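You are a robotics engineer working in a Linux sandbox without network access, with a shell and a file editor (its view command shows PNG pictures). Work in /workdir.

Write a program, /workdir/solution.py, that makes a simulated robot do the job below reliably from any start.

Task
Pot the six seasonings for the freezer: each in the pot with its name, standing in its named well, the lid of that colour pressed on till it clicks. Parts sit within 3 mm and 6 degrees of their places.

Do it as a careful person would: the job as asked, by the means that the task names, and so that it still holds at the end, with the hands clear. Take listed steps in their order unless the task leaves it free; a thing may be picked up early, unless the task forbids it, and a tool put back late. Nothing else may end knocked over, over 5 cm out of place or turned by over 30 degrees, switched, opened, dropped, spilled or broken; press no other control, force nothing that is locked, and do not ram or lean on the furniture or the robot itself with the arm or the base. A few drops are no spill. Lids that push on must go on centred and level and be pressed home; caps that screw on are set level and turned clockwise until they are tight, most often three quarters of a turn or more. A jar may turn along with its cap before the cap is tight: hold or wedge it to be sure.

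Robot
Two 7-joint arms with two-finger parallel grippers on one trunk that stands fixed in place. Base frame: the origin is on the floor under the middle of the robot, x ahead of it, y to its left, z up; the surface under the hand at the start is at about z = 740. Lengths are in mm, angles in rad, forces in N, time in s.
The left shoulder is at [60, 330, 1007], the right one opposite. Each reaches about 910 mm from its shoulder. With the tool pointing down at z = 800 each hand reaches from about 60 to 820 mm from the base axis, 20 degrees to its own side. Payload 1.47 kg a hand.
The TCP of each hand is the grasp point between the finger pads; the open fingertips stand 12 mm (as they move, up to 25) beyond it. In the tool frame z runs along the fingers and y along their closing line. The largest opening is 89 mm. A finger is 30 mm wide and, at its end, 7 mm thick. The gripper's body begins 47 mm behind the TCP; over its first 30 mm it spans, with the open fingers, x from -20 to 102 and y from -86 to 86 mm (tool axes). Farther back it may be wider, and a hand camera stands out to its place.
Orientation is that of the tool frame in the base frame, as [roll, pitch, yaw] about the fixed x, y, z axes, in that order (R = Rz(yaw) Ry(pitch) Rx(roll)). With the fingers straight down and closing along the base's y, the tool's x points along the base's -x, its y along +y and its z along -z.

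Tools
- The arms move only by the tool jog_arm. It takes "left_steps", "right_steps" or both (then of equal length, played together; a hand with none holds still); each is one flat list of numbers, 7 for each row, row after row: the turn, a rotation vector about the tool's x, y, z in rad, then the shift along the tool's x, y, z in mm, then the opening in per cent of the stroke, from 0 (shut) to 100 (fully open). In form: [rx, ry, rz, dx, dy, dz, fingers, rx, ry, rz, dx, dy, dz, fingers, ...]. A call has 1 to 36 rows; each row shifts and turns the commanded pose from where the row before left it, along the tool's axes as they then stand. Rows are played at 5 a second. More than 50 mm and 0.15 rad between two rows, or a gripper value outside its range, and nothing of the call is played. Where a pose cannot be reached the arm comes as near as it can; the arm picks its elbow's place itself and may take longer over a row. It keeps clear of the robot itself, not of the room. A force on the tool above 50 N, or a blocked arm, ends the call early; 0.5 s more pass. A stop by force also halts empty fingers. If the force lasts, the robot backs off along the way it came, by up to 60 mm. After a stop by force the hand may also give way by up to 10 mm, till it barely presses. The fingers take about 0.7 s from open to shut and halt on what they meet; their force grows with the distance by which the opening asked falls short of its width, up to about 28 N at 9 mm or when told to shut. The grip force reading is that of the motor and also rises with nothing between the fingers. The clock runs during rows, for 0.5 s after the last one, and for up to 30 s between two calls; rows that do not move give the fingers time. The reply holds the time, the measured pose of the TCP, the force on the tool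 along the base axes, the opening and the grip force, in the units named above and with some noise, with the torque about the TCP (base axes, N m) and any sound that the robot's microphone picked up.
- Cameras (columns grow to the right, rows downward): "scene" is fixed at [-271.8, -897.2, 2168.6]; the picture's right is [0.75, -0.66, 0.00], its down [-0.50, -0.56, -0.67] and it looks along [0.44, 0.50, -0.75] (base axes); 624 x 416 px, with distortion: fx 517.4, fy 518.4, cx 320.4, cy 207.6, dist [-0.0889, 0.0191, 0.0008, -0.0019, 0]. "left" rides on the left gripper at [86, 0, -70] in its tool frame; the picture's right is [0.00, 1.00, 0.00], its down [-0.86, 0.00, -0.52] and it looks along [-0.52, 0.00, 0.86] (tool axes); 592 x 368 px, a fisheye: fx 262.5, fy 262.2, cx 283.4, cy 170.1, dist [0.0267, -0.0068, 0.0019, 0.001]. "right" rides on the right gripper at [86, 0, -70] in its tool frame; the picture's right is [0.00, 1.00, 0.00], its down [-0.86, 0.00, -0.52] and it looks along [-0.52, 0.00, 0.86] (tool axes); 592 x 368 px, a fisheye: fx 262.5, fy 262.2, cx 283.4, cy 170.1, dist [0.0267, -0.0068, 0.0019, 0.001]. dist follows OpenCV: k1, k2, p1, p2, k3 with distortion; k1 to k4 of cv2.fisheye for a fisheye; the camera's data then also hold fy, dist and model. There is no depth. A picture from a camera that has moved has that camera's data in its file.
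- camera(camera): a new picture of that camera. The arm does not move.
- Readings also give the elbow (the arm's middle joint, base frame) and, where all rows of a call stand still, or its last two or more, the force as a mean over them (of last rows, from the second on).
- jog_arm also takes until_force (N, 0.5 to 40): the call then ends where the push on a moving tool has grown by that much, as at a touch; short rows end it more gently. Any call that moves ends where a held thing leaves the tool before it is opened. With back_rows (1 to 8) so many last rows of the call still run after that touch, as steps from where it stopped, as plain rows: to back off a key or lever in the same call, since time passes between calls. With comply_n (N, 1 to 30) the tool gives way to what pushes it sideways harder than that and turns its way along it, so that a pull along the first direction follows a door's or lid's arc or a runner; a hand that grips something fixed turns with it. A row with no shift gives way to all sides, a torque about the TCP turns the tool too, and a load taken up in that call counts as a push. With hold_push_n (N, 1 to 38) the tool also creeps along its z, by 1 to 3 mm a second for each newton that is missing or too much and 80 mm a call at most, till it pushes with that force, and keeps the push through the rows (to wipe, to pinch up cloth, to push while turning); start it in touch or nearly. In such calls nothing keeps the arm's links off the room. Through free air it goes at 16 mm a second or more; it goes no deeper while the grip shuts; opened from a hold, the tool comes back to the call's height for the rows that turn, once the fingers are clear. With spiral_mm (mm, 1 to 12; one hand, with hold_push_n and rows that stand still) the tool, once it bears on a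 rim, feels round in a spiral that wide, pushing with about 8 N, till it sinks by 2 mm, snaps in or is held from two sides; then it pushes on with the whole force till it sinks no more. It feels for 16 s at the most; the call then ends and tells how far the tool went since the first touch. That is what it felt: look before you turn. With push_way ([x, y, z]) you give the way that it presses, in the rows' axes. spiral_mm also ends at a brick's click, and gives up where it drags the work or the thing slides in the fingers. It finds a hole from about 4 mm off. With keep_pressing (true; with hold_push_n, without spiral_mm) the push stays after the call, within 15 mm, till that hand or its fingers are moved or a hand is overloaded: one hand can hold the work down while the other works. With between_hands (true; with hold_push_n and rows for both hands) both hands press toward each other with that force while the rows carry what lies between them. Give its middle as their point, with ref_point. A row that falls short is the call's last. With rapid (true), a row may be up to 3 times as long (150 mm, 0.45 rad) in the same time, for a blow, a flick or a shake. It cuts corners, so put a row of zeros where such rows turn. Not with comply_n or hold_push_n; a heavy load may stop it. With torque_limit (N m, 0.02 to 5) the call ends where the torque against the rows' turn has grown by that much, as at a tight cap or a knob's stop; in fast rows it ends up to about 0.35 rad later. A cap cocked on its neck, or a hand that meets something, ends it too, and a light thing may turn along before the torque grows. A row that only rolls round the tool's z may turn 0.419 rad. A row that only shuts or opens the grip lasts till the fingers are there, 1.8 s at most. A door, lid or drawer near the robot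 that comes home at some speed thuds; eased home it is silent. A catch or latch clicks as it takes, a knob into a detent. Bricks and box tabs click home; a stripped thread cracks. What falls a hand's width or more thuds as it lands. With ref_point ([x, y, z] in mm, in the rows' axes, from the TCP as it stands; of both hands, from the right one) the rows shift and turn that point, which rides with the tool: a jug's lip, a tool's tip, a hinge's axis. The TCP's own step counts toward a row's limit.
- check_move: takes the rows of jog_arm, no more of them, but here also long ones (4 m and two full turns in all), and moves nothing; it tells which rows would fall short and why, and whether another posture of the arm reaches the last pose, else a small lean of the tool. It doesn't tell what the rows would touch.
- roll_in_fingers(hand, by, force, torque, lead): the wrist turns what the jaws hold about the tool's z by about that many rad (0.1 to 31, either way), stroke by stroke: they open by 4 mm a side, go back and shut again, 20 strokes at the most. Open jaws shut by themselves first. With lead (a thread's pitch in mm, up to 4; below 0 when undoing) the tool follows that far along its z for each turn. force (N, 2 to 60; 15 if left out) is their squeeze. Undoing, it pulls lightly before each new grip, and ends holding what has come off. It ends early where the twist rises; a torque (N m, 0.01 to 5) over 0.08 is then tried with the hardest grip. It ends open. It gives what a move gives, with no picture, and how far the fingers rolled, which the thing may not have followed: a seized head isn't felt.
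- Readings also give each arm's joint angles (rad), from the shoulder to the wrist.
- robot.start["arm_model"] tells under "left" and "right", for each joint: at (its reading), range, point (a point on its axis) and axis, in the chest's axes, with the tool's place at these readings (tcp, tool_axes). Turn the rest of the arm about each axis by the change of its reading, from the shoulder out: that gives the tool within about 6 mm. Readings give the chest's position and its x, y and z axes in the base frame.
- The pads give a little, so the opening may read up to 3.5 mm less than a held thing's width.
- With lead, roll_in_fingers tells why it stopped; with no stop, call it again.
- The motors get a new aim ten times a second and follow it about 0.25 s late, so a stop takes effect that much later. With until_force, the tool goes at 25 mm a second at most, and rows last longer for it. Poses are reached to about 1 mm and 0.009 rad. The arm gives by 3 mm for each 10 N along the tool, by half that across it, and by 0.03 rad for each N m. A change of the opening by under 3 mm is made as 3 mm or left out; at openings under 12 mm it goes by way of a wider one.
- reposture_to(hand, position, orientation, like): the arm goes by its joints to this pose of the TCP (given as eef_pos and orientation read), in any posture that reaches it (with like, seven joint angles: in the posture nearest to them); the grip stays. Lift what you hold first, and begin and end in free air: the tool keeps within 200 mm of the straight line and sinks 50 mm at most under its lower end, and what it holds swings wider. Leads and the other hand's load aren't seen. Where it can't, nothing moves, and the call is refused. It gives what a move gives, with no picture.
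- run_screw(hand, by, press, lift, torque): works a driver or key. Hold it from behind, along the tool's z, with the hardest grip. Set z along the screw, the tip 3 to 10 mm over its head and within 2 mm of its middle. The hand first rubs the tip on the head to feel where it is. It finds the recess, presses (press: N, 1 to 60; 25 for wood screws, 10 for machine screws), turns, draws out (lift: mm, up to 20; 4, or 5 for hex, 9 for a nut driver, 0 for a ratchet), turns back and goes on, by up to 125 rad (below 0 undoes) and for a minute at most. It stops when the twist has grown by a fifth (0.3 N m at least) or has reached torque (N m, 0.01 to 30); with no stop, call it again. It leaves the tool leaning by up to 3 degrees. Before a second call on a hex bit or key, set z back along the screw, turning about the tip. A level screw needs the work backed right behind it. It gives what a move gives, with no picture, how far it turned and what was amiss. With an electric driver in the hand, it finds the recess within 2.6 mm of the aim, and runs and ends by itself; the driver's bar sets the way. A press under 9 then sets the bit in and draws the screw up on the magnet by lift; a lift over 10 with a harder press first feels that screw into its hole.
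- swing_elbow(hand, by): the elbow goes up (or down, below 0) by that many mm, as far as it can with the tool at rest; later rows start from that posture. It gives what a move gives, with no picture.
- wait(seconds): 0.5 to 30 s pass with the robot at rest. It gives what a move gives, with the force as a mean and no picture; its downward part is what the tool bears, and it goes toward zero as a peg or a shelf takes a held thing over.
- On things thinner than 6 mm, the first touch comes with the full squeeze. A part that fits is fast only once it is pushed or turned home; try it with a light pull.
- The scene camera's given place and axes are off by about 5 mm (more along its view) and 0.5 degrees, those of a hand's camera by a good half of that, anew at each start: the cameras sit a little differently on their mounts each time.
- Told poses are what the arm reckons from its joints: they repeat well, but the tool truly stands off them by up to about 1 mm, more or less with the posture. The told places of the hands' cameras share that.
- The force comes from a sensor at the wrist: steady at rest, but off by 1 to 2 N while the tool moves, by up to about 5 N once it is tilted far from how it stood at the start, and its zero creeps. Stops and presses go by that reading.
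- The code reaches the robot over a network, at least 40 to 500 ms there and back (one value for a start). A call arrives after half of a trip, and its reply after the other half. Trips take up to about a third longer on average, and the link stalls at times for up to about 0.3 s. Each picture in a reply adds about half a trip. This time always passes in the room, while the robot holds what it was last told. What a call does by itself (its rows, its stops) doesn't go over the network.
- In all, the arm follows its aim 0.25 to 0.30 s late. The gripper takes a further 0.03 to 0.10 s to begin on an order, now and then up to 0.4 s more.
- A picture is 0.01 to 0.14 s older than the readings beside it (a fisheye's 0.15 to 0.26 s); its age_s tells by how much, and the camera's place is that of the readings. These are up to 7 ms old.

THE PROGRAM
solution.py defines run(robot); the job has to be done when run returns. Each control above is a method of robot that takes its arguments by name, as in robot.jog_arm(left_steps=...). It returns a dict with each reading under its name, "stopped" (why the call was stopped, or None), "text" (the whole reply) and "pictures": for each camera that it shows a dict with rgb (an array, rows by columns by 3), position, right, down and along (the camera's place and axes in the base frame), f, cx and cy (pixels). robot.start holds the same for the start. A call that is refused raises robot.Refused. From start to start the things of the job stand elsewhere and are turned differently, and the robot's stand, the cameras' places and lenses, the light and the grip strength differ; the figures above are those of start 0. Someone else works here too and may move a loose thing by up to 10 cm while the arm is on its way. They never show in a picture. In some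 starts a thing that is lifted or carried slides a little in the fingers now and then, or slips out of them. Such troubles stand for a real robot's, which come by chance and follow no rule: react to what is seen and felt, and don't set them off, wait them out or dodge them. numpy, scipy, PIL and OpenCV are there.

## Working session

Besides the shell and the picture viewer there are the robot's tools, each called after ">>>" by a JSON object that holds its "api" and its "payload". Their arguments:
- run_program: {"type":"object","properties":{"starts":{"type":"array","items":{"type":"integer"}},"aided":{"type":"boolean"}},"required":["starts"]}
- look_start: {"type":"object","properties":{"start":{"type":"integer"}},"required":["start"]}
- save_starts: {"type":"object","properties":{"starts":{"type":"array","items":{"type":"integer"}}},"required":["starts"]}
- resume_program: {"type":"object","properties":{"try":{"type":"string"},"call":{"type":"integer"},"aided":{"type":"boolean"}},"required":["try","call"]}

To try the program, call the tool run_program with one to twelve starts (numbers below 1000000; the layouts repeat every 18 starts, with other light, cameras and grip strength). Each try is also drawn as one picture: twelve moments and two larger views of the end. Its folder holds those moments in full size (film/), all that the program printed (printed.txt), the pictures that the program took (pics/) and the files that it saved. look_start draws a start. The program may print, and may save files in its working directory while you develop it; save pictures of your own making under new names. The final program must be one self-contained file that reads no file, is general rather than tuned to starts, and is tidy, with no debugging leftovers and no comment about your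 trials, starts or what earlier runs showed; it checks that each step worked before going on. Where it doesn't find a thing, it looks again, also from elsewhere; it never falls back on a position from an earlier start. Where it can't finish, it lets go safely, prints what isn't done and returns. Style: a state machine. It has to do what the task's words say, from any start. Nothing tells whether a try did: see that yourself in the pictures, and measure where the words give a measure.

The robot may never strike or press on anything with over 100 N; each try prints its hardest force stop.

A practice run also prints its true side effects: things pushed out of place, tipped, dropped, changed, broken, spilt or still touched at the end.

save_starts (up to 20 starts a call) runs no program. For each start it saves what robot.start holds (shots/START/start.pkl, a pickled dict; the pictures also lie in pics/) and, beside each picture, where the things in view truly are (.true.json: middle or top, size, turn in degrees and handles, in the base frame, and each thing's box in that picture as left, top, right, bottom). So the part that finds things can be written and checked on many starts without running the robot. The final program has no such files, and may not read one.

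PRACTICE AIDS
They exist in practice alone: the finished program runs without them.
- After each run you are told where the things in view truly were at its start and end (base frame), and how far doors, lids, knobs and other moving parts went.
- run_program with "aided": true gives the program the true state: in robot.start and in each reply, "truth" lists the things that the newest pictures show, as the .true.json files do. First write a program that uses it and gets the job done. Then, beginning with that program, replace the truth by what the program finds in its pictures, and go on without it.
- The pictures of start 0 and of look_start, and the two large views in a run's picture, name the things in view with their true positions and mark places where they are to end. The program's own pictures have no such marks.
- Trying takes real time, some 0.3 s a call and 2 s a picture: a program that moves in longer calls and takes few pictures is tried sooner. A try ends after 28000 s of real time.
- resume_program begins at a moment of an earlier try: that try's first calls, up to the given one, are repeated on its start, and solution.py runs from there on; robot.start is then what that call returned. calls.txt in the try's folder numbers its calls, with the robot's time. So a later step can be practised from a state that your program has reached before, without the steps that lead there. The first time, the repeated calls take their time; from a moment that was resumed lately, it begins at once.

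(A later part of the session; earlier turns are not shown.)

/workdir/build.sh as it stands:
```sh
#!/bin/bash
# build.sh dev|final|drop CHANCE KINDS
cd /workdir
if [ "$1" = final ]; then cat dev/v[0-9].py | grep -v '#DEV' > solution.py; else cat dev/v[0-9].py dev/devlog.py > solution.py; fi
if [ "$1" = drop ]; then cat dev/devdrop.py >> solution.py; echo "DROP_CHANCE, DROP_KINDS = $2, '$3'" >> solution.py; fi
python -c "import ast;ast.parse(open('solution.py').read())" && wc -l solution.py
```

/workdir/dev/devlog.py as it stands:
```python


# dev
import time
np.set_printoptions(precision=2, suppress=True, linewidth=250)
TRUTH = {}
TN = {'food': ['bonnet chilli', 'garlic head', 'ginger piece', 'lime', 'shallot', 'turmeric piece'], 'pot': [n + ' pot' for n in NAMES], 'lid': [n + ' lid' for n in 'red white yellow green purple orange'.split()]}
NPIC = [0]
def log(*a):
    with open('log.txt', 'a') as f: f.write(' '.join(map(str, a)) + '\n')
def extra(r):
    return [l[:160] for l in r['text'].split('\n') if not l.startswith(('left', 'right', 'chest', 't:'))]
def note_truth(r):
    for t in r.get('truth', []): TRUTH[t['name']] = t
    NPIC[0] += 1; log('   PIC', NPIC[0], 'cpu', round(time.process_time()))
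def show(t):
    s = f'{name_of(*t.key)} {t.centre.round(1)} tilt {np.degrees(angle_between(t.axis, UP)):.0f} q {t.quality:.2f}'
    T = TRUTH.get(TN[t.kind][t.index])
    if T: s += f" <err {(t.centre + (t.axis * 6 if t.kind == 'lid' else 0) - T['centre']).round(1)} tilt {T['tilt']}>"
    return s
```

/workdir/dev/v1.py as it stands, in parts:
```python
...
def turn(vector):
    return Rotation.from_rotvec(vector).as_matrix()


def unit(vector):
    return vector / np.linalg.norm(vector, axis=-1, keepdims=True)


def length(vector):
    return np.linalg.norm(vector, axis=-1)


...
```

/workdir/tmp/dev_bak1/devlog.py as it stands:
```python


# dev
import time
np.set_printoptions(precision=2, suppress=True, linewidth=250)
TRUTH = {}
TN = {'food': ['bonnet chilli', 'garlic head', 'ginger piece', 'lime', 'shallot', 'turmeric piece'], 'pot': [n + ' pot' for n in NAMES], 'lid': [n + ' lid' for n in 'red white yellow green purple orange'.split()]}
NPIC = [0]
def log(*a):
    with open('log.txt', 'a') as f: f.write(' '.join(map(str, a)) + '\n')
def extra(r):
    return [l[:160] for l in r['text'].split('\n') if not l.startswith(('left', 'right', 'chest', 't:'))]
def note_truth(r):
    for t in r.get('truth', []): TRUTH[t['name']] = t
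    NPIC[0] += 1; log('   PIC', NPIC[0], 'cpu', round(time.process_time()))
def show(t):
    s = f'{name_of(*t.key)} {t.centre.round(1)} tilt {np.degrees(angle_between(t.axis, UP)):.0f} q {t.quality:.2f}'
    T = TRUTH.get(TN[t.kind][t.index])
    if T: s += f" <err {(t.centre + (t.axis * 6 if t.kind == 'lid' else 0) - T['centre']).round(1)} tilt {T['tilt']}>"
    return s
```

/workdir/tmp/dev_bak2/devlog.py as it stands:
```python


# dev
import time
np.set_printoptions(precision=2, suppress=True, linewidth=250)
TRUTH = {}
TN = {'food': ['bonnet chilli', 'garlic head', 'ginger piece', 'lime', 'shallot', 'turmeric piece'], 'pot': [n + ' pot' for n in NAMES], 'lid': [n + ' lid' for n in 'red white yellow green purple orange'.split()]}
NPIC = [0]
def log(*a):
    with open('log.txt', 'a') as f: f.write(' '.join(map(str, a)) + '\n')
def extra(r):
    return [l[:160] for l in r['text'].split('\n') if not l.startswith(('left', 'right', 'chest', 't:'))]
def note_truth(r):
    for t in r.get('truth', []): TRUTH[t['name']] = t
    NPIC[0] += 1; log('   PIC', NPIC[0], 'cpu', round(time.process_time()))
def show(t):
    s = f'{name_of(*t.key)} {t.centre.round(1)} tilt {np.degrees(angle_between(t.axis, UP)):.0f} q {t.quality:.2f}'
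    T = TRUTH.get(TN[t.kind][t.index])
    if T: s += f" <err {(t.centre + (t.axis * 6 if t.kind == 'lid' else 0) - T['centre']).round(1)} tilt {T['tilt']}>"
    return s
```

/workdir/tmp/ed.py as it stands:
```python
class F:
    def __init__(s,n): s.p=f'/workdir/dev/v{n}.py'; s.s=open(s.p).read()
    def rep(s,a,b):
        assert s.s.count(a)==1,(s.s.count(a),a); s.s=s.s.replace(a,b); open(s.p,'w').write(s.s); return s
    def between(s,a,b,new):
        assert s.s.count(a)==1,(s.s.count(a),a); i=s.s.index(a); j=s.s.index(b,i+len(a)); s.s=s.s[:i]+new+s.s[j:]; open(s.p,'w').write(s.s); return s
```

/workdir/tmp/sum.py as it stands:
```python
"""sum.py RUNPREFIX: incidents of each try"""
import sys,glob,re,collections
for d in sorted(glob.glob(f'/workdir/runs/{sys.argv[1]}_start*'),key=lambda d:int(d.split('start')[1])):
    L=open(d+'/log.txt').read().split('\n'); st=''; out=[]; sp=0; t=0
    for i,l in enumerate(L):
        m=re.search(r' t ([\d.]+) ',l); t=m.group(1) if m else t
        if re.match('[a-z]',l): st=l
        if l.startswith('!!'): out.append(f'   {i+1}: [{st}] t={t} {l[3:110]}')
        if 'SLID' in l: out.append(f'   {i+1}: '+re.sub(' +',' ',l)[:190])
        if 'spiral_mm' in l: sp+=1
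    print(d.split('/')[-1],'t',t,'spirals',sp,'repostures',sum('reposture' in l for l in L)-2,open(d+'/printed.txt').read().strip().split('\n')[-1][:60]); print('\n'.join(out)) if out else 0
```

```bash
cd /workdir/tmp && cat > e8.py <<'E'
from ed import F
F(1).rep("turn(unit(np.cross(first, second) + 1e-12) * angle","turn(unit(np.cross(first, second + [6e-9, 5e-9, 7e-9])) * angle")
F(3).rep("np.square(np.maximum(70 - room, 0) / 10) + length(spots - goal) / 200\n    costs += np.interp(spare, [0, 0.3, 0.6, 2.2], [0, 2, 9, 41])",
"np.square(np.maximum(70 - room, 0) / 10) + np.interp(spare, [0, 0.3, 0.6, 2.2], [0, 2, 9, 41])\n    costs += length(spots - goal) / 300 + length(spots - hand.aim.pos) / 200")
E
python e8.py; python t_flip.py | tail -14; cd ..; ./build.sh drop 0.6 "pot food lid"
```

```text
1.4s right 47.2 lean 14 pitch 135 [-0.   -0.   12.92] room [5.5] -> 44.4 [ 461.99 -300.52  780.73] lean 55 tilt 80 [13.4]
1.4s right 49.0 lean 10 pitch 147 [ 0.   -0.   10.13] room [7.4] -> 48.6 [ 458.06 -210.61  780.95] lean 55 tilt 92 [12.]
1.8s right 44.8 lean 8 pitch 135 [-0.   -0.   10.12] room [8.1] -> 44.4 [ 458.06 -210.61  780.73] lean 55 tilt 80 [11.8]
1.8s left 38.1 lean 40 pitch 99 [ 0.    0.   13.93] room [6.] -> 30.6 [465.79 300.21 773.73] lean 55 tilt 44 [6.9]
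1.3s right 38.1 lean 40 pitch 99 [ 0.    0.   13.93] room [6.] -> 31.8 [ 461.99 -300.52  773.73] lean 55 tilt 44 [6.9]
1.1s right 39.1 lean 28 pitch 111 [-0.    0.   12.08] room [7.1] -> 36.0 [ 458.06 -210.61  776.6 ] lean 55 tilt 56 [8.8]
1.2s left 48.1 lean 45 pitch 135 [-0.   -0.   12.83] room [2.5] -> 43.1 [465.79 300.21 780.73] lean 55 tilt 80 [13.3]
0.9s left 49.6 lean 45 pitch 135 [-0.    0.   10.99] room [5.9] -> 43.1 [465.79 300.21 780.96] lean 55 tilt 80 [12.5]
0.7s right 35.3 lean 12 pitch 75 [-24.15   0.     7.2 ] room [8.1] -> 22.6 [ 463.29 -330.49  784.04] lean 55 tilt 20 [33.2]
1.0s right 37.1 lean 12 pitch -75 [24.15 -0.    7.2 ] room [8.1] -> 23.6 [ 464.6  -360.47  784.04] lean 55 tilt 20 [9.7]
0.6s right 36.2 lean 12 pitch -75 [24.15  0.    7.2 ] room [8.1] -> 23.6 [ 464.6  -360.47  784.04] lean 55 tilt 20 [9.7]
1.1s left 19.3 lean 49 pitch -38 [15.39  0.   22.25] room [6.1] -> 3.7 [561.36  88.42 793.  ] lean 38 tilt 0 [28.4]
1.0s right 31.4 lean 49 pitch -38 [15.39  0.   22.25] room [6.1] -> 16.6 [ 463.29 -330.49  777.  ] lean 38 tilt 0 [26.2]
0.7s right 28.4 lean 49 pitch -38 [15.39  0.   22.25] room [6.1] -> 16.6 [ 463.29 -330.49  777.  ] lean 38 tilt 0 [26.2]
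1489 solution.py
```

>>> {"api": "run_program", "payload": {"starts": [0,2,3,5,9,14], "aided": true}}

```text
start 0: the program ran to its end; ended at 1207 s after 826 calls; force stops 0; side effects: none; picture: runs/019_start0/film.png
truly, at the start (base frame, mm): cold rack middle [486.0, 43.0, 768.0], turned -88.0 degrees; chilli pot middle [651.0, 393.0, 777.0], turned 115.0 degrees; garlic head middle [693.0, -41.0, 769.0], turned -105.0 degrees; ginger pot middle [434.0, 461.0, 777.0], turned 81.0 degrees; garlic pot middle [527.0, 488.0, 773.0], turned 81.0 degrees; ginger piece middle [650.0, 120.0, 761.0], turned -37.0 degrees; lime pot middle [382.0, 273.0, 777.0], turned -155.0 degrees; shallot pot middle [529.0, 242.0, 777.0], turned 22.0 degrees; bonnet chilli middle [693.0, 255.0, 766.0], turned 27.0 degrees; shallot middle [651.0, 197.0, 768.0], turned 11.0 degrees; turmeric pot middle [466.0, 335.0, 777.0], turned 173.0 degrees; turmeric piece middle [528.0, -232.0, 760.0], turned 125.0 degrees; lime middle [660.0, -184.0, 769.0], turned -12.0 degrees; red lid middle [528.0, -335.0, 766.0], turned -146.0 degrees; yellow lid middle [379.0, -285.0, 764.0], turned 170.0 degrees; green lid middle [637.0, -373.0, 766.0], turned 158.0 degrees
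truly, at the end (base frame, mm): cold rack middle [486.0, 43.0, 768.0], turned -88.0 degrees; chilli pot middle [536.0, 133.0, 793.0], turned 86.0 degrees; garlic head middle [537.0, 45.0, 789.0], turned -99.0 degrees; ginger pot middle [541.0, -43.0, 793.0], turned 30.0 degrees; garlic pot middle [538.0, 45.0, 793.0], turned 28.0 degrees; ginger piece middle [553.0, 5.0, 776.0], turned -5.0 degrees; lime pot middle [441.0, 131.0, 793.0], turned -173.0 degrees; shallot pot middle [445.0, 43.0, 793.0], turned 6.0 degrees; bonnet chilli middle [534.0, 130.0, 786.0], turned 81.0 degrees; shallot middle [445.0, 48.0, 788.0], turned -10.0 degrees; turmeric pot middle [447.0, -45.0, 793.0], turned 124.0 degrees; turmeric piece middle [450.0, -46.0, 780.0], turned 62.0 degrees; lime middle [437.0, 127.0, 789.0], turned 152.0 degrees; red lid middle [536.0, 133.0, 826.0], turned -102.0 degrees; yellow lid middle [379.0, -285.0, 763.0], turned 170.0 degrees; green lid middle [441.0, 131.0, 826.0], turned -152.0 degrees
turmeric pot: the fingers did not shut on it
turmeric pot: dropped on purpose
ginger pot: dropped on purpose
chilli pot: dropped on purpose
shallot pot: dropped on purpose
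lime pot: dropped on purpose
garlic pot: dropped on purpose
lime: dropped on purpose
chilli: dropped on purpose
ginger: dropped on purpose
ginger: it is no longer where it was seen
ginger: not found
ginger: not found
ginger: not found
ginger: not found
turmeric: dropped on purpose
lime lid: dropped on purpose
Not in place: ginger, ginger lid

start 2: the program ran to its end; ended at 1543 s after 881 calls; force stops 0; side effects: fp pot garlic on the floor; picture: runs/019_start2/film.png
truly, at the start (base frame, mm): cold rack middle [468.0, -47.0, 768.0], turned 97.0 degrees; chilli pot middle [491.0, 410.0, 773.0], turned -77.0 degrees; garlic head middle [585.0, -371.0, 769.0], turned -31.0 degrees; ginger pot middle [650.0, 342.0, 777.0], turned -147.0 degrees; garlic pot middle [376.0, 270.0, 773.0], turned -12.0 degrees; ginger piece middle [660.0, 32.0, 761.0], turned -42.0 degrees; lime pot middle [401.0, 155.0, 777.0], turned 162.0 degrees; shallot pot middle [490.0, 289.0, 777.0], turned -129.0 degrees; bonnet chilli middle [591.0, 147.0, 766.0], turned -27.0 degrees; shallot middle [666.0, 111.0, 768.0], turned 8.0 degrees; turmeric pot middle [572.0, 259.0, 777.0], turned -93.0 degrees; turmeric piece middle [720.0, -284.0, 751.0], turned -57.0 degrees; lime middle [655.0, -270.0, 769.0], turned -15.0 degrees; red lid middle [556.0, -455.0, 766.0], turned 7.0 degrees; yellow lid middle [372.0, -247.0, 764.0], turned -95.0 degrees; green lid middle [467.0, -416.0, 766.0], turned 121.0 degrees
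truly, at the end (base frame, mm): cold rack middle [468.0, -47.0, 768.0], turned 97.0 degrees; chilli pot middle [428.0, -140.0, 793.0], turned -142.0 degrees; garlic head middle [584.0, -371.0, 769.0], turned -31.0 degrees; ginger pot middle [406.0, 33.0, 793.0], turned 173.0 degrees; garlic pot middle [336.0, 202.0, 25.0], turned -144.0 degrees; lime pot middle [522.0, -129.0, 793.0], turned 126.0 degrees; shallot pot middle [510.0, -42.0, 793.0], turned -135.0 degrees; bonnet chilli middle [424.0, -148.0, 787.0], turned 5.0 degrees; shallot middle [507.0, -36.0, 788.0], turned -7.0 degrees; turmeric pot middle [499.0, 46.0, 793.0], turned -105.0 degrees; turmeric piece middle [502.0, 48.0, 779.0], turned -148.0 degrees; lime middle [517.0, -130.0, 788.0], turned 11.0 degrees; red lid middle [428.0, -140.0, 826.0], turned 44.0 degrees; yellow lid middle [406.0, 33.0, 826.0], turned -52.0 degrees; green lid middle [522.0, -129.0, 826.0], turned 160.0 degrees; white lid middle [675.0, -152.0, 768.0], turned -129.0 degrees
ginger pot: dropped on purpose
turmeric pot: dropped on purpose
shallot pot: dropped on purpose
garlic pot: dropped on purpose
garlic pot: not found
garlic pot: not found
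garlic pot: not found
garlic pot: not found
chilli: dropped on purpose
shallot: dropped on purpose
turmeric: the fingers met something
turmeric: the fingers met something
turmeric: the fingers did not shut on it
turmeric: dropped on purpose
chilli lid: dropped on purpose
turmeric lid: dropped on purpose
ginger lid: dropped on purpose
Not in place: garlic pot, garlic, garlic lid

start 3: the program ran to its end; ended at 2215 s after 1193 calls; force stops 0; side effects: fp pot turmeric on the floor; picture: runs/019_start3/film.png
truly, at the start (base frame, mm): cold rack middle [403.0, 29.0, 768.0], turned -86.0 degrees; chilli pot middle [396.0, 326.0, 777.0], turned 4.0 degrees; garlic head middle [364.0, -241.0, 769.0], turned 97.0 degrees; ginger pot middle [489.0, 330.0, 777.0], turned -16.0 degrees; garlic pot middle [456.0, 450.0, 777.0], turned -99.0 degrees; ginger piece middle [565.0, 111.0, 761.0], turned -35.0 degrees; lime pot middle [316.0, 404.0, 777.0], turned -176.0 degrees; shallot pot middle [617.0, 349.0, 773.0], turned 169.0 degrees; bonnet chilli middle [580.0, 28.0, 766.0], turned -147.0 degrees; shallot middle [563.0, 188.0, 768.0], turned 13.0 degrees; turmeric pot middle [261.0, 215.0, 772.0], turned 95.0 degrees; turmeric piece middle [514.0, -254.0, 760.0], turned 127.0 degrees; lime middle [583.0, -193.0, 769.0], turned -10.0 degrees; red lid middle [527.0, -349.0, 766.0], turned 25.0 degrees; yellow lid middle [322.0, -160.0, 766.0], turned 6.0 degrees; green lid middle [397.0, -427.0, 757.0], turned -114.0 degrees
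truly, at the end (base frame, mm): cold rack middle [402.0, 30.0, 768.0], turned -87.0 degrees; chilli pot middle [450.0, 121.0, 793.0], turned 1.0 degrees; ginger pot middle [459.0, -55.0, 793.0], turned 21.0 degrees; garlic pot middle [454.0, 32.0, 793.0], turned -146.0 degrees; lime pot middle [356.0, 116.0, 793.0], turned 135.0 degrees; shallot pot middle [360.0, 28.0, 793.0], turned 131.0 degrees; bonnet chilli middle [456.0, 116.0, 786.0], turned -133.0 degrees; turmeric piece middle [511.0, -253.0, 760.0], turned 122.0 degrees; lime middle [360.0, 113.0, 789.0], turned -89.0 degrees; red lid middle [450.0, 121.0, 826.0], turned 86.0 degrees; yellow lid middle [459.0, -55.0, 826.0], turned -5.0 degrees; white lid middle [454.0, 32.0, 826.0], turned -86.0 degrees; purple lid middle [360.0, 28.0, 826.0], turned -55.0 degrees; orange lid middle [615.0, -272.0, 766.0], turned 154.0 degrees; kitchen cloth middle [488.0, -711.0, 763.0], its own corners [[456.0, -807.0, 746.0], [530.0, -779.0, 741.0], [499.0, -630.0, 741.0], [380.0, -682.0, 741.0]], 24% lying open
garlic pot: dropped on purpose
ginger pot: dropped on purpose
ginger pot: the fingers did not shut on it
ginger pot: the fingers did not shut on it
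ginger pot: the fingers did not shut on it
shallot pot: dropped on purpose
turmeric pot: dropped on purpose
turmeric pot: it is no longer where it was seen
turmeric pot: it is no longer where it was seen
ginger pot: the fingers met something
ginger pot: it is no longer where it was seen
ginger pot: it is no longer where it was seen
turmeric pot: the fingers did not shut on it
turmeric pot: it is no longer where it was seen
turmeric pot: not found
turmeric pot: not found
chilli: dropped on purpose
lime: dropped on purpose
ginger: it is no longer where it was seen
ginger: dropped on purpose
ginger lid: dropped on purpose
chilli lid: dropped on purpose
Not in place: turmeric pot, turmeric, turmeric lid

start 5: the program ran to its end; ended at 877 s after 598 calls; force stops 0; side effects: none; picture: runs/019_start5/film.png
truly, at the start (base frame, mm): cold rack middle [494.0, 128.0, 768.0], turned -89.0 degrees; chilli pot middle [562.0, 345.0, 777.0], turned -175.0 degrees; garlic head middle [406.0, -141.0, 769.0], turned -133.0 degrees; ginger pot middle [540.0, 460.0, 777.0], turned 109.0 degrees; garlic pot middle [641.0, 489.0, 777.0], turned 57.0 degrees; ginger piece middle [659.0, 202.0, 761.0], turned -38.0 degrees; lime pot middle [469.0, 310.0, 777.0], turned -96.0 degrees; shallot pot middle [508.0, 554.0, 777.0], turned 85.0 degrees; bonnet chilli middle [767.0, 277.0, 753.0], turned -101.0 degrees; shallot middle [661.0, 280.0, 768.0], turned 10.0 degrees; turmeric pot middle [363.0, 399.0, 772.0], turned 67.0 degrees; turmeric piece middle [724.0, 203.0, 751.0], turned -55.0 degrees; lime middle [665.0, -101.0, 769.0], turned -13.0 degrees; red lid middle [477.0, -194.0, 766.0], turned 175.0 degrees; yellow lid middle [410.0, -54.0,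 766.0], turned 1.0 degrees; green lid middle [582.0, -175.0, 766.0], turned 121.0 degrees
truly, at the end (base frame, mm): cold rack middle [494.0, 128.0, 768.0], turned -89.0 degrees; chilli pot middle [545.0, 217.0, 793.0], turned 165.0 degrees; garlic head middle [548.0, 126.0, 789.0], turned -128.0 degrees; ginger pot middle [548.0, 41.0, 793.0], turned 62.0 degrees; garlic pot middle [546.0, 130.0, 793.0], turned 27.0 degrees; ginger piece middle [552.0, 37.0, 781.0], turned -41.0 degrees; lime pot middle [451.0, 215.0, 793.0], turned -107.0 degrees; shallot pot middle [452.0, 128.0, 793.0], turned 39.0 degrees; bonnet chilli middle [541.0, 219.0, 785.0], turned -132.0 degrees; shallot middle [457.0, 124.0, 788.0], turned 4.0 degrees; turmeric pot middle [453.0, 39.0, 793.0], turned -54.0 degrees; turmeric piece middle [457.0, 46.0, 780.0], turned -97.0 degrees; lime middle [448.0, 211.0, 788.0], turned 23.0 degrees; red lid middle [545.0, 217.0, 826.0], turned -134.0 degrees; yellow lid middle [548.0, 41.0, 826.0], turned 17.0 degrees; green lid middle [451.0, 215.0, 826.0], turned 161.0 degrees
lime pot: dropped on purpose
garlic: dropped on purpose
shallot: dropped on purpose
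chilli: dropped on purpose
turmeric: dropped on purpose
ginger lid: dropped on purpose
shallot lid: dropped on purpose
chilli lid: dropped on purpose
garlic lid: dropped on purpose
lime lid: dropped on purpose
All six seasonings are potted, in their wells, with their lids on.

start 9: the program ran to its end; ended at 1527 s after 1045 calls; force stops 0; side effects: none; picture: runs/019_start9/film.png
truly, at the start (base frame, mm): cold rack middle [399.0, 91.0, 768.0], turned -92.0 degrees; chilli pot middle [303.0, 286.0, 777.0], turned -14.0 degrees; garlic head middle [499.0, -111.0, 769.0], turned 107.0 degrees; ginger pot middle [434.0, 517.0, 777.0], turned 174.0 degrees; garlic pot middle [349.0, 535.0, 773.0], turned -24.0 degrees; ginger piece middle [566.0, 155.0, 761.0], turned -42.0 degrees; lime pot middle [422.0, 391.0, 777.0], turned -39.0 degrees; shallot pot middle [609.0, 391.0, 777.0], turned 95.0 degrees; bonnet chilli middle [513.0, 457.0, 766.0], turned -53.0 degrees; shallot middle [573.0, 234.0, 768.0], turned 7.0 degrees; turmeric pot middle [310.0, 398.0, 777.0], turned 117.0 degrees; turmeric piece middle [508.0, 319.0, 760.0], turned -44.0 degrees; lime middle [559.0, -147.0, 769.0], turned -16.0 degrees; red lid middle [331.0, -205.0, 766.0], turned -92.0 degrees; yellow lid middle [333.0, -118.0, 766.0], turned -92.0 degrees; green lid middle [586.0, -49.0, 768.0], turned -75.0 degrees
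truly, at the end (base frame, mm): cold rack middle [397.0, 91.0, 768.0], turned -91.0 degrees; chilli pot middle [451.0, 178.0, 793.0], turned -27.0 degrees; garlic head middle [448.0, 92.0, 789.0], turned 129.0 degrees; ginger pot middle [447.0, 2.0, 793.0], turned 101.0 degrees; garlic pot middle [449.0, 90.0, 793.0], turned -106.0 degrees; lime pot middle [357.0, 180.0, 793.0], turned -82.0 degrees; shallot pot middle [354.0, 93.0, 793.0], turned 86.0 degrees; bonnet chilli middle [458.0, 181.0, 787.0], turned -95.0 degrees; shallot middle [349.0, 97.0, 788.0], turned -23.0 degrees; turmeric pot middle [352.0, 3.0, 793.0], turned 44.0 degrees; lime middle [353.0, 176.0, 789.0], turned 114.0 degrees; red lid middle [451.0, 178.0, 826.0], turned 44.0 degrees; yellow lid middle [447.0, 2.0, 826.0], turned -90.0 degrees; green lid middle [357.0, 180.0, 826.0], turned -44.0 degrees; white lid middle [449.0, 90.0, 826.0], turned 125.0 degrees; purple lid middle [354.0, 93.0, 826.0], turned 109.0 degrees
lime pot: dropped on purpose
ginger pot: dropped on purpose
shallot pot: dropped on purpose
shallot pot: not found
garlic pot: dropped on purpose
turmeric pot: dropped on purpose
chilli: dropped on purpose
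shallot: dropped on purpose
lime: dropped on purpose
lime: the fingers met something
lime: the fingers met something
lime: the fingers met something
turmeric: dropped on purpose
turmeric: not found
turmeric: not found
turmeric: not found
turmeric: not found
ginger lid: dropped on purpose
garlic lid: dropped on purpose
chilli lid: dropped on purpose
Not in place: turmeric, turmeric lid

start 14: the program ran to its end; ended at 1486 s after 848 calls; force stops 0; side effects: none; picture: runs/019_start14/film.png
truly, at the start (base frame, mm): cold rack middle [482.0, 33.0, 768.0], turned -89.0 degrees; chilli pot middle [523.0, 424.0, 777.0], turned 16.0 degrees; garlic head middle [722.0, -153.0, 758.0], turned 168.0 degrees; ginger pot middle [638.0, 391.0, 777.0], turned -57.0 degrees; garlic pot middle [354.0, 399.0, 773.0], turned 172.0 degrees; ginger piece middle [646.0, 105.0, 761.0], turned -40.0 degrees; lime pot middle [389.0, 231.0, 777.0], turned -30.0 degrees; shallot pot middle [538.0, 337.0, 777.0], turned -71.0 degrees; bonnet chilli middle [684.0, 254.0, 766.0], turned 140.0 degrees; shallot middle [650.0, 184.0, 768.0], turned 10.0 degrees; turmeric pot middle [418.0, 330.0, 777.0], turned -89.0 degrees; turmeric piece middle [698.0, -54.0, 760.0], turned 4.0 degrees; lime middle [652.0, -197.0, 769.0], turned -13.0 degrees; red lid middle [426.0, -305.0, 766.0], turned -179.0 degrees; yellow lid middle [396.0, -196.0, 766.0], turned 141.0 degrees; green lid middle [383.0, -424.0, 757.0], turned 43.0 degrees
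truly, at the end (base frame, mm): cold rack middle [482.0, 33.0, 768.0], turned -89.0 degrees; chilli pot middle [533.0, 123.0, 793.0], turned -14.0 degrees; garlic head middle [531.0, 39.0, 784.0], turned -179.0 degrees; ginger pot middle [537.0, -54.0, 793.0], turned -101.0 degrees; garlic pot middle [535.0, 35.0, 793.0], turned -170.0 degrees; ginger piece middle [541.0, -62.0, 785.0], turned -8.0 degrees; lime pot middle [440.0, 121.0, 793.0], turned -61.0 degrees; shallot pot middle [440.0, 32.0, 793.0], turned -3.0 degrees; bonnet chilli middle [539.0, 126.0, 786.0], turned 93.0 degrees; shallot middle [450.0, 31.0, 785.0], turned 159.0 degrees; turmeric pot middle [442.0, -57.0, 802.0], turned -145.0 degrees; turmeric piece middle [698.0, -54.0, 760.0], turned 4.0 degrees; lime middle [439.0, 121.0, 788.0], turned 35.0 degrees; red lid middle [533.0, 123.0, 826.0], turned -135.0 degrees; yellow lid middle [537.0, -54.0, 826.0], turned 150.0 degrees; green lid middle [440.0, 121.0, 826.0], turned 113.0 degrees
turmeric pot: dropped on purpose
turmeric pot: not found
turmeric pot: not found
turmeric pot: not found
turmeric pot: not found
shallot: dropped on purpose
chilli: dropped on purpose
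lime: dropped on purpose
garlic: the fingers met something
garlic: dropped on purpose
ginger: dropped on purpose
ginger lid: dropped on purpose
shallot lid: dropped on purpose
lime lid: dropped on purpose
Not in place: turmeric pot, turmeric, turmeric lid
```

```bash
cd /workdir && ls && cat build.sh && wc -l dev/*.py && python tmp/sum.py 019 | head -150
```

```text
build.sh
dev
pics
runs
shots
solution.py
start0
tmp
#!/bin/bash
# build.sh dev|final|drop CHANCE KINDS
cd /workdir
if [ "$1" = final ]; then cat dev/v[0-9].py | grep -v '#DEV' > solution.py; else cat dev/v[0-9].py dev/devlog.py > solution.py; fi
if [ "$1" = drop ]; then cat dev/devdrop.py >> solution.py; echo "DROP_CHANCE, DROP_KINDS = $2, '$3'" >> solution.py; fi
python -c "import ast;ast.parse(open('solution.py').read())" && wc -l solution.py
   86 dev/collect.py
   21 dev/devdrop.py
   20 dev/devlog.py
  386 dev/v1.py
  253 dev/v2.py
  219 dev/v3.py
  161 dev/v4.py
  428 dev/v5.py
 1574 total
019_start0 t 1207.1 spirals 1 repostures 5 Not in place: ginger, ginger lid
   77: [grasp turmeric pot] t=109.8 the fingers did not shut on it
   103: [carry turmeric pot] t=136.3 dropped on purpose
   158: [carry ginger pot] t=193.2 dropped on purpose
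   213: [carry chilli pot] t=250.9 dropped on purpose
   268: [carry shallot pot] t=304.7 dropped on purpose
   323: [carry lime pot] t=355.2 dropped on purpose
   378: [carry garlic pot] t=412.9 dropped on purpose
   464: [carry lime] t=504.9 dropped on purpose
   520: [carry chilli] t=564.3 dropped on purpose
   609: [carry ginger] t=654.0 dropped on purpose
   627: [approach ginger] t=677.9 it is no longer where it was seen
   689: [search_all ginger] t=756.6 not found
   735: [search_all ginger] t=821.2 not found
   783: [search_all ginger] t=886.1 not found
   831: [search_all ginger] t=949.4 not found
   848: [carry turmeric] t=972.3 dropped on purpose
   934: [carry lime lid] t=1043.2 dropped on purpose
   992:  held [ 0.2 -0. 27.84] [ 0. 0. -1.] -> [-0.73 0.65 25.07] [ 0.13 -0. -0.99] garlic lid [535.6 41.3 864.2] tilt 7 q 0.47 <err [-170.6 321.4 104.1] tilt 0> SLID
019_start2 t 1542.8 spirals 1 repostures 5 Not in place: garlic pot, garlic, garlic lid
   80: [carry ginger pot] t=130.0 dropped on purpose
   169: [carry turmeric pot] t=232.2 dropped on purpose
   224: [carry shallot pot] t=288.8 dropped on purpose
   310: [carry garlic pot] t=386.7 dropped on purpose
   370: [search_all garlic pot] t=475.6 not found
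   421: [search_all garlic pot] t=569.8 not found
   476: [search_all garlic pot] t=672.3 not found
   527: [search_all garlic pot] t=767.0 not found
   544: [carry chilli] t=810.2 dropped on purpose
   632: [carry shallot] t=910.5 dropped on purpose
   711: [grasp turmeric] t=994.1 the fingers met something
   732: [grasp turmeric] t=1022.3 the fingers met something
   755: [grasp turmeric] t=1052.7 the fingers did not shut on it
   781: [carry turmeric] t=1094.9 dropped on purpose
   907: [carry chilli lid] t=1254.7 dropped on purpose
   933:  held [-0.36 -0. 28.43] [ 0. -0. -1.] -> [-4.2 0.29 31.47] [ 0.04 0. -1. ] chilli lid [ 424.7 -141.5 857.8] tilt 2 q 0.62 <err [-2.2 0.4 -2.2] tilt 1> SLID
   965: [carry turmeric lid] t=1326.1 dropped on purpose
   1026: [carry ginger lid] t=1401.1 dropped on purpose
019_start3 t 2215.3 spirals 0 repostures 15 Not in place: turmeric pot, turmeric, turmeric lid
   80: [carry garlic pot] t=125.8 dropped on purpose
   165: [carry ginger pot] t=212.1 dropped on purpose
   188: [grasp ginger pot] t=257.8 the fingers did not shut on it
   213: [grasp ginger pot] t=306.1 the fingers did not shut on it
   239: [grasp ginger pot] t=357.6 the fingers did not shut on it
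   341: [carry shallot pot] t=508.2 dropped on purpose
   397: [carry turmeric pot] t=575.2 dropped on purpose
   419: [approach turmeric pot] t=612.6 it is no longer where it was seen
   438: [approach turmeric pot] t=650.0 it is no longer where it was seen
   514: [grasp ginger pot] t=796.2 the fingers met something
   532: [approach ginger pot] t=829.0 it is no longer where it was seen
   549: [approach ginger pot] t=858.9 it is no longer where it was seen
   726: [grasp turmeric pot] t=1165.1 the fingers did not shut on it
   789: [approach turmeric pot] t=1278.3 it is no longer where it was seen
   850: [search_all turmeric pot] t=1373.3 not found
   905: [search_all turmeric pot] t=1478.9 not found
   922: [carry chilli] t=1528.0 dropped on purpose
   1006: [carry lime] t=1622.7 dropped on purpose
   1088: [approach ginger] t=1717.2 it is no longer where it was seen
   1114: [carry ginger] t=1749.9 dropped on purpose
   1168: [carry ginger lid] t=1806.9 dropped on purpose
   1316: [carry chilli lid] t=1991.0 dropped on purpose
019_start5 t 877.4 spirals 0 repostures 3 All six seasonings are potted, in their wells, with their li
   110: [carry lime pot] t=139.0 dropped on purpose
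   285: [carry garlic] t=282.9 dropped on purpose
   339: [carry shallot] t=331.0 dropped on purpose
   427: [carry chilli] t=423.1 dropped on purpose
   512: [carry turmeric] t=497.4 dropped on purpose
   567: [carry ginger lid] t=548.5 dropped on purpose
   626: [carry shallot lid] t=607.7 dropped on purpose
   718: [carry chilli lid] t=691.8 dropped on purpose
   748:  held [-0.03 0. 29.74] [-0.14 0. -0.99] -> [-2.7 -0.15 33.42] [-0.13 -0. -0.99] chilli lid [543.8 221.4 859.5] tilt 0 q 0.64 <err [ 1.8 2.4 -0.5] tilt 1> SLID
   782: [carry garlic lid] t=763.3 dropped on purpose
   839: [carry lime lid] t=813.9 dropped on purpose
019_start9 t 1526.6 spirals 3 repostures 18 Not in place: turmeric, turmeric lid
   80: [carry lime pot] t=112.8 dropped on purpose
   141: [carry ginger pot] t=196.0 dropped on purpose
   198: [carry shallot pot] t=265.1 dropped on purpose
   261: [search_all shallot pot] t=343.7 not found
   397: [carry garlic pot] t=528.9 dropped on purpose
   454: [carry turmeric pot] t=580.7 dropped on purpose
   540: [carry chilli] t=661.4 dropped on purpose
   594: [carry shallot] t=710.4 dropped on purpose
   649: [carry lime] t=767.6 dropped on purpose
   670: [grasp lime] t=786.6 the fingers met something
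   698: [grasp lime] t=833.8 the fingers met something
   723: [grasp lime] t=865.7 the fingers met something
   822: [carry turmeric] t=980.0 dropped on purpose
   880: [search_all turmeric] t=1054.3 not found
   927: [search_all turmeric] t=1116.9 not found
   974: [search_all turmeric] t=1181.2 not found
   1025: [search_all turmeric] t=1251.5 not found
   1072: [carry ginger lid] t=1298.7 dropped on purpose
   1129: [carry garlic lid] t=1346.9 dropped on purpose
   1189: [carry chilli lid] t=1410.8 dropped on purpose
019_start14 t 1486.1 spirals 3 repostures 6 Not in place: turmeric pot, turmeric, turmeric lid
   80: [carry turmeric pot] t=126.2 dropped on purpose
   145: [search_all turmeric pot] t=216.1 not found
   201: [search_all turmeric pot] t=308.0 not found
   261: [search_all turmeric pot] t=408.3 not found
   317: [search_all turmeric pot] t=502.9 not found
   395:  held [ 0.43 0. 20.46] [-0. -0. -1.] -> [-14.21 0.33 5.27] [-0.2 0. -0.98] shallot pot [448. 44.9 885.5] tilt 12 q 0.29 <err [ 7. 7.9 -15.5] tilt 0> SLID
   507: [carry shallot] t=714.6 dropped on purpose
   591: [carry chilli] t=849.5 dropped on purpose
   646: [carry lime] t=908.5 dropped on purpose
   695: [grasp garlic] t=956.8 the fingers met something
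   723: [carry garlic] t=999.0 dropped on purpose
   782: [carry ginger] t=1074.5 dropped on purpose
   865: [carry ginger lid] t=1154.5 dropped on purpose
   923: [carry shallot lid] t=1214.2 dropped on purpose
   979:  held [ 0.46 -0. 28.35] [-0. 0. -1.] -> [-2.99 0.47 30.68] [ 0.02 0. -1. ] shallot lid [437.2 32.6 859.1] tilt 1 q 0.62 SLID
   1013: [carry lime lid] t=1358.3 dropped on purpose
```

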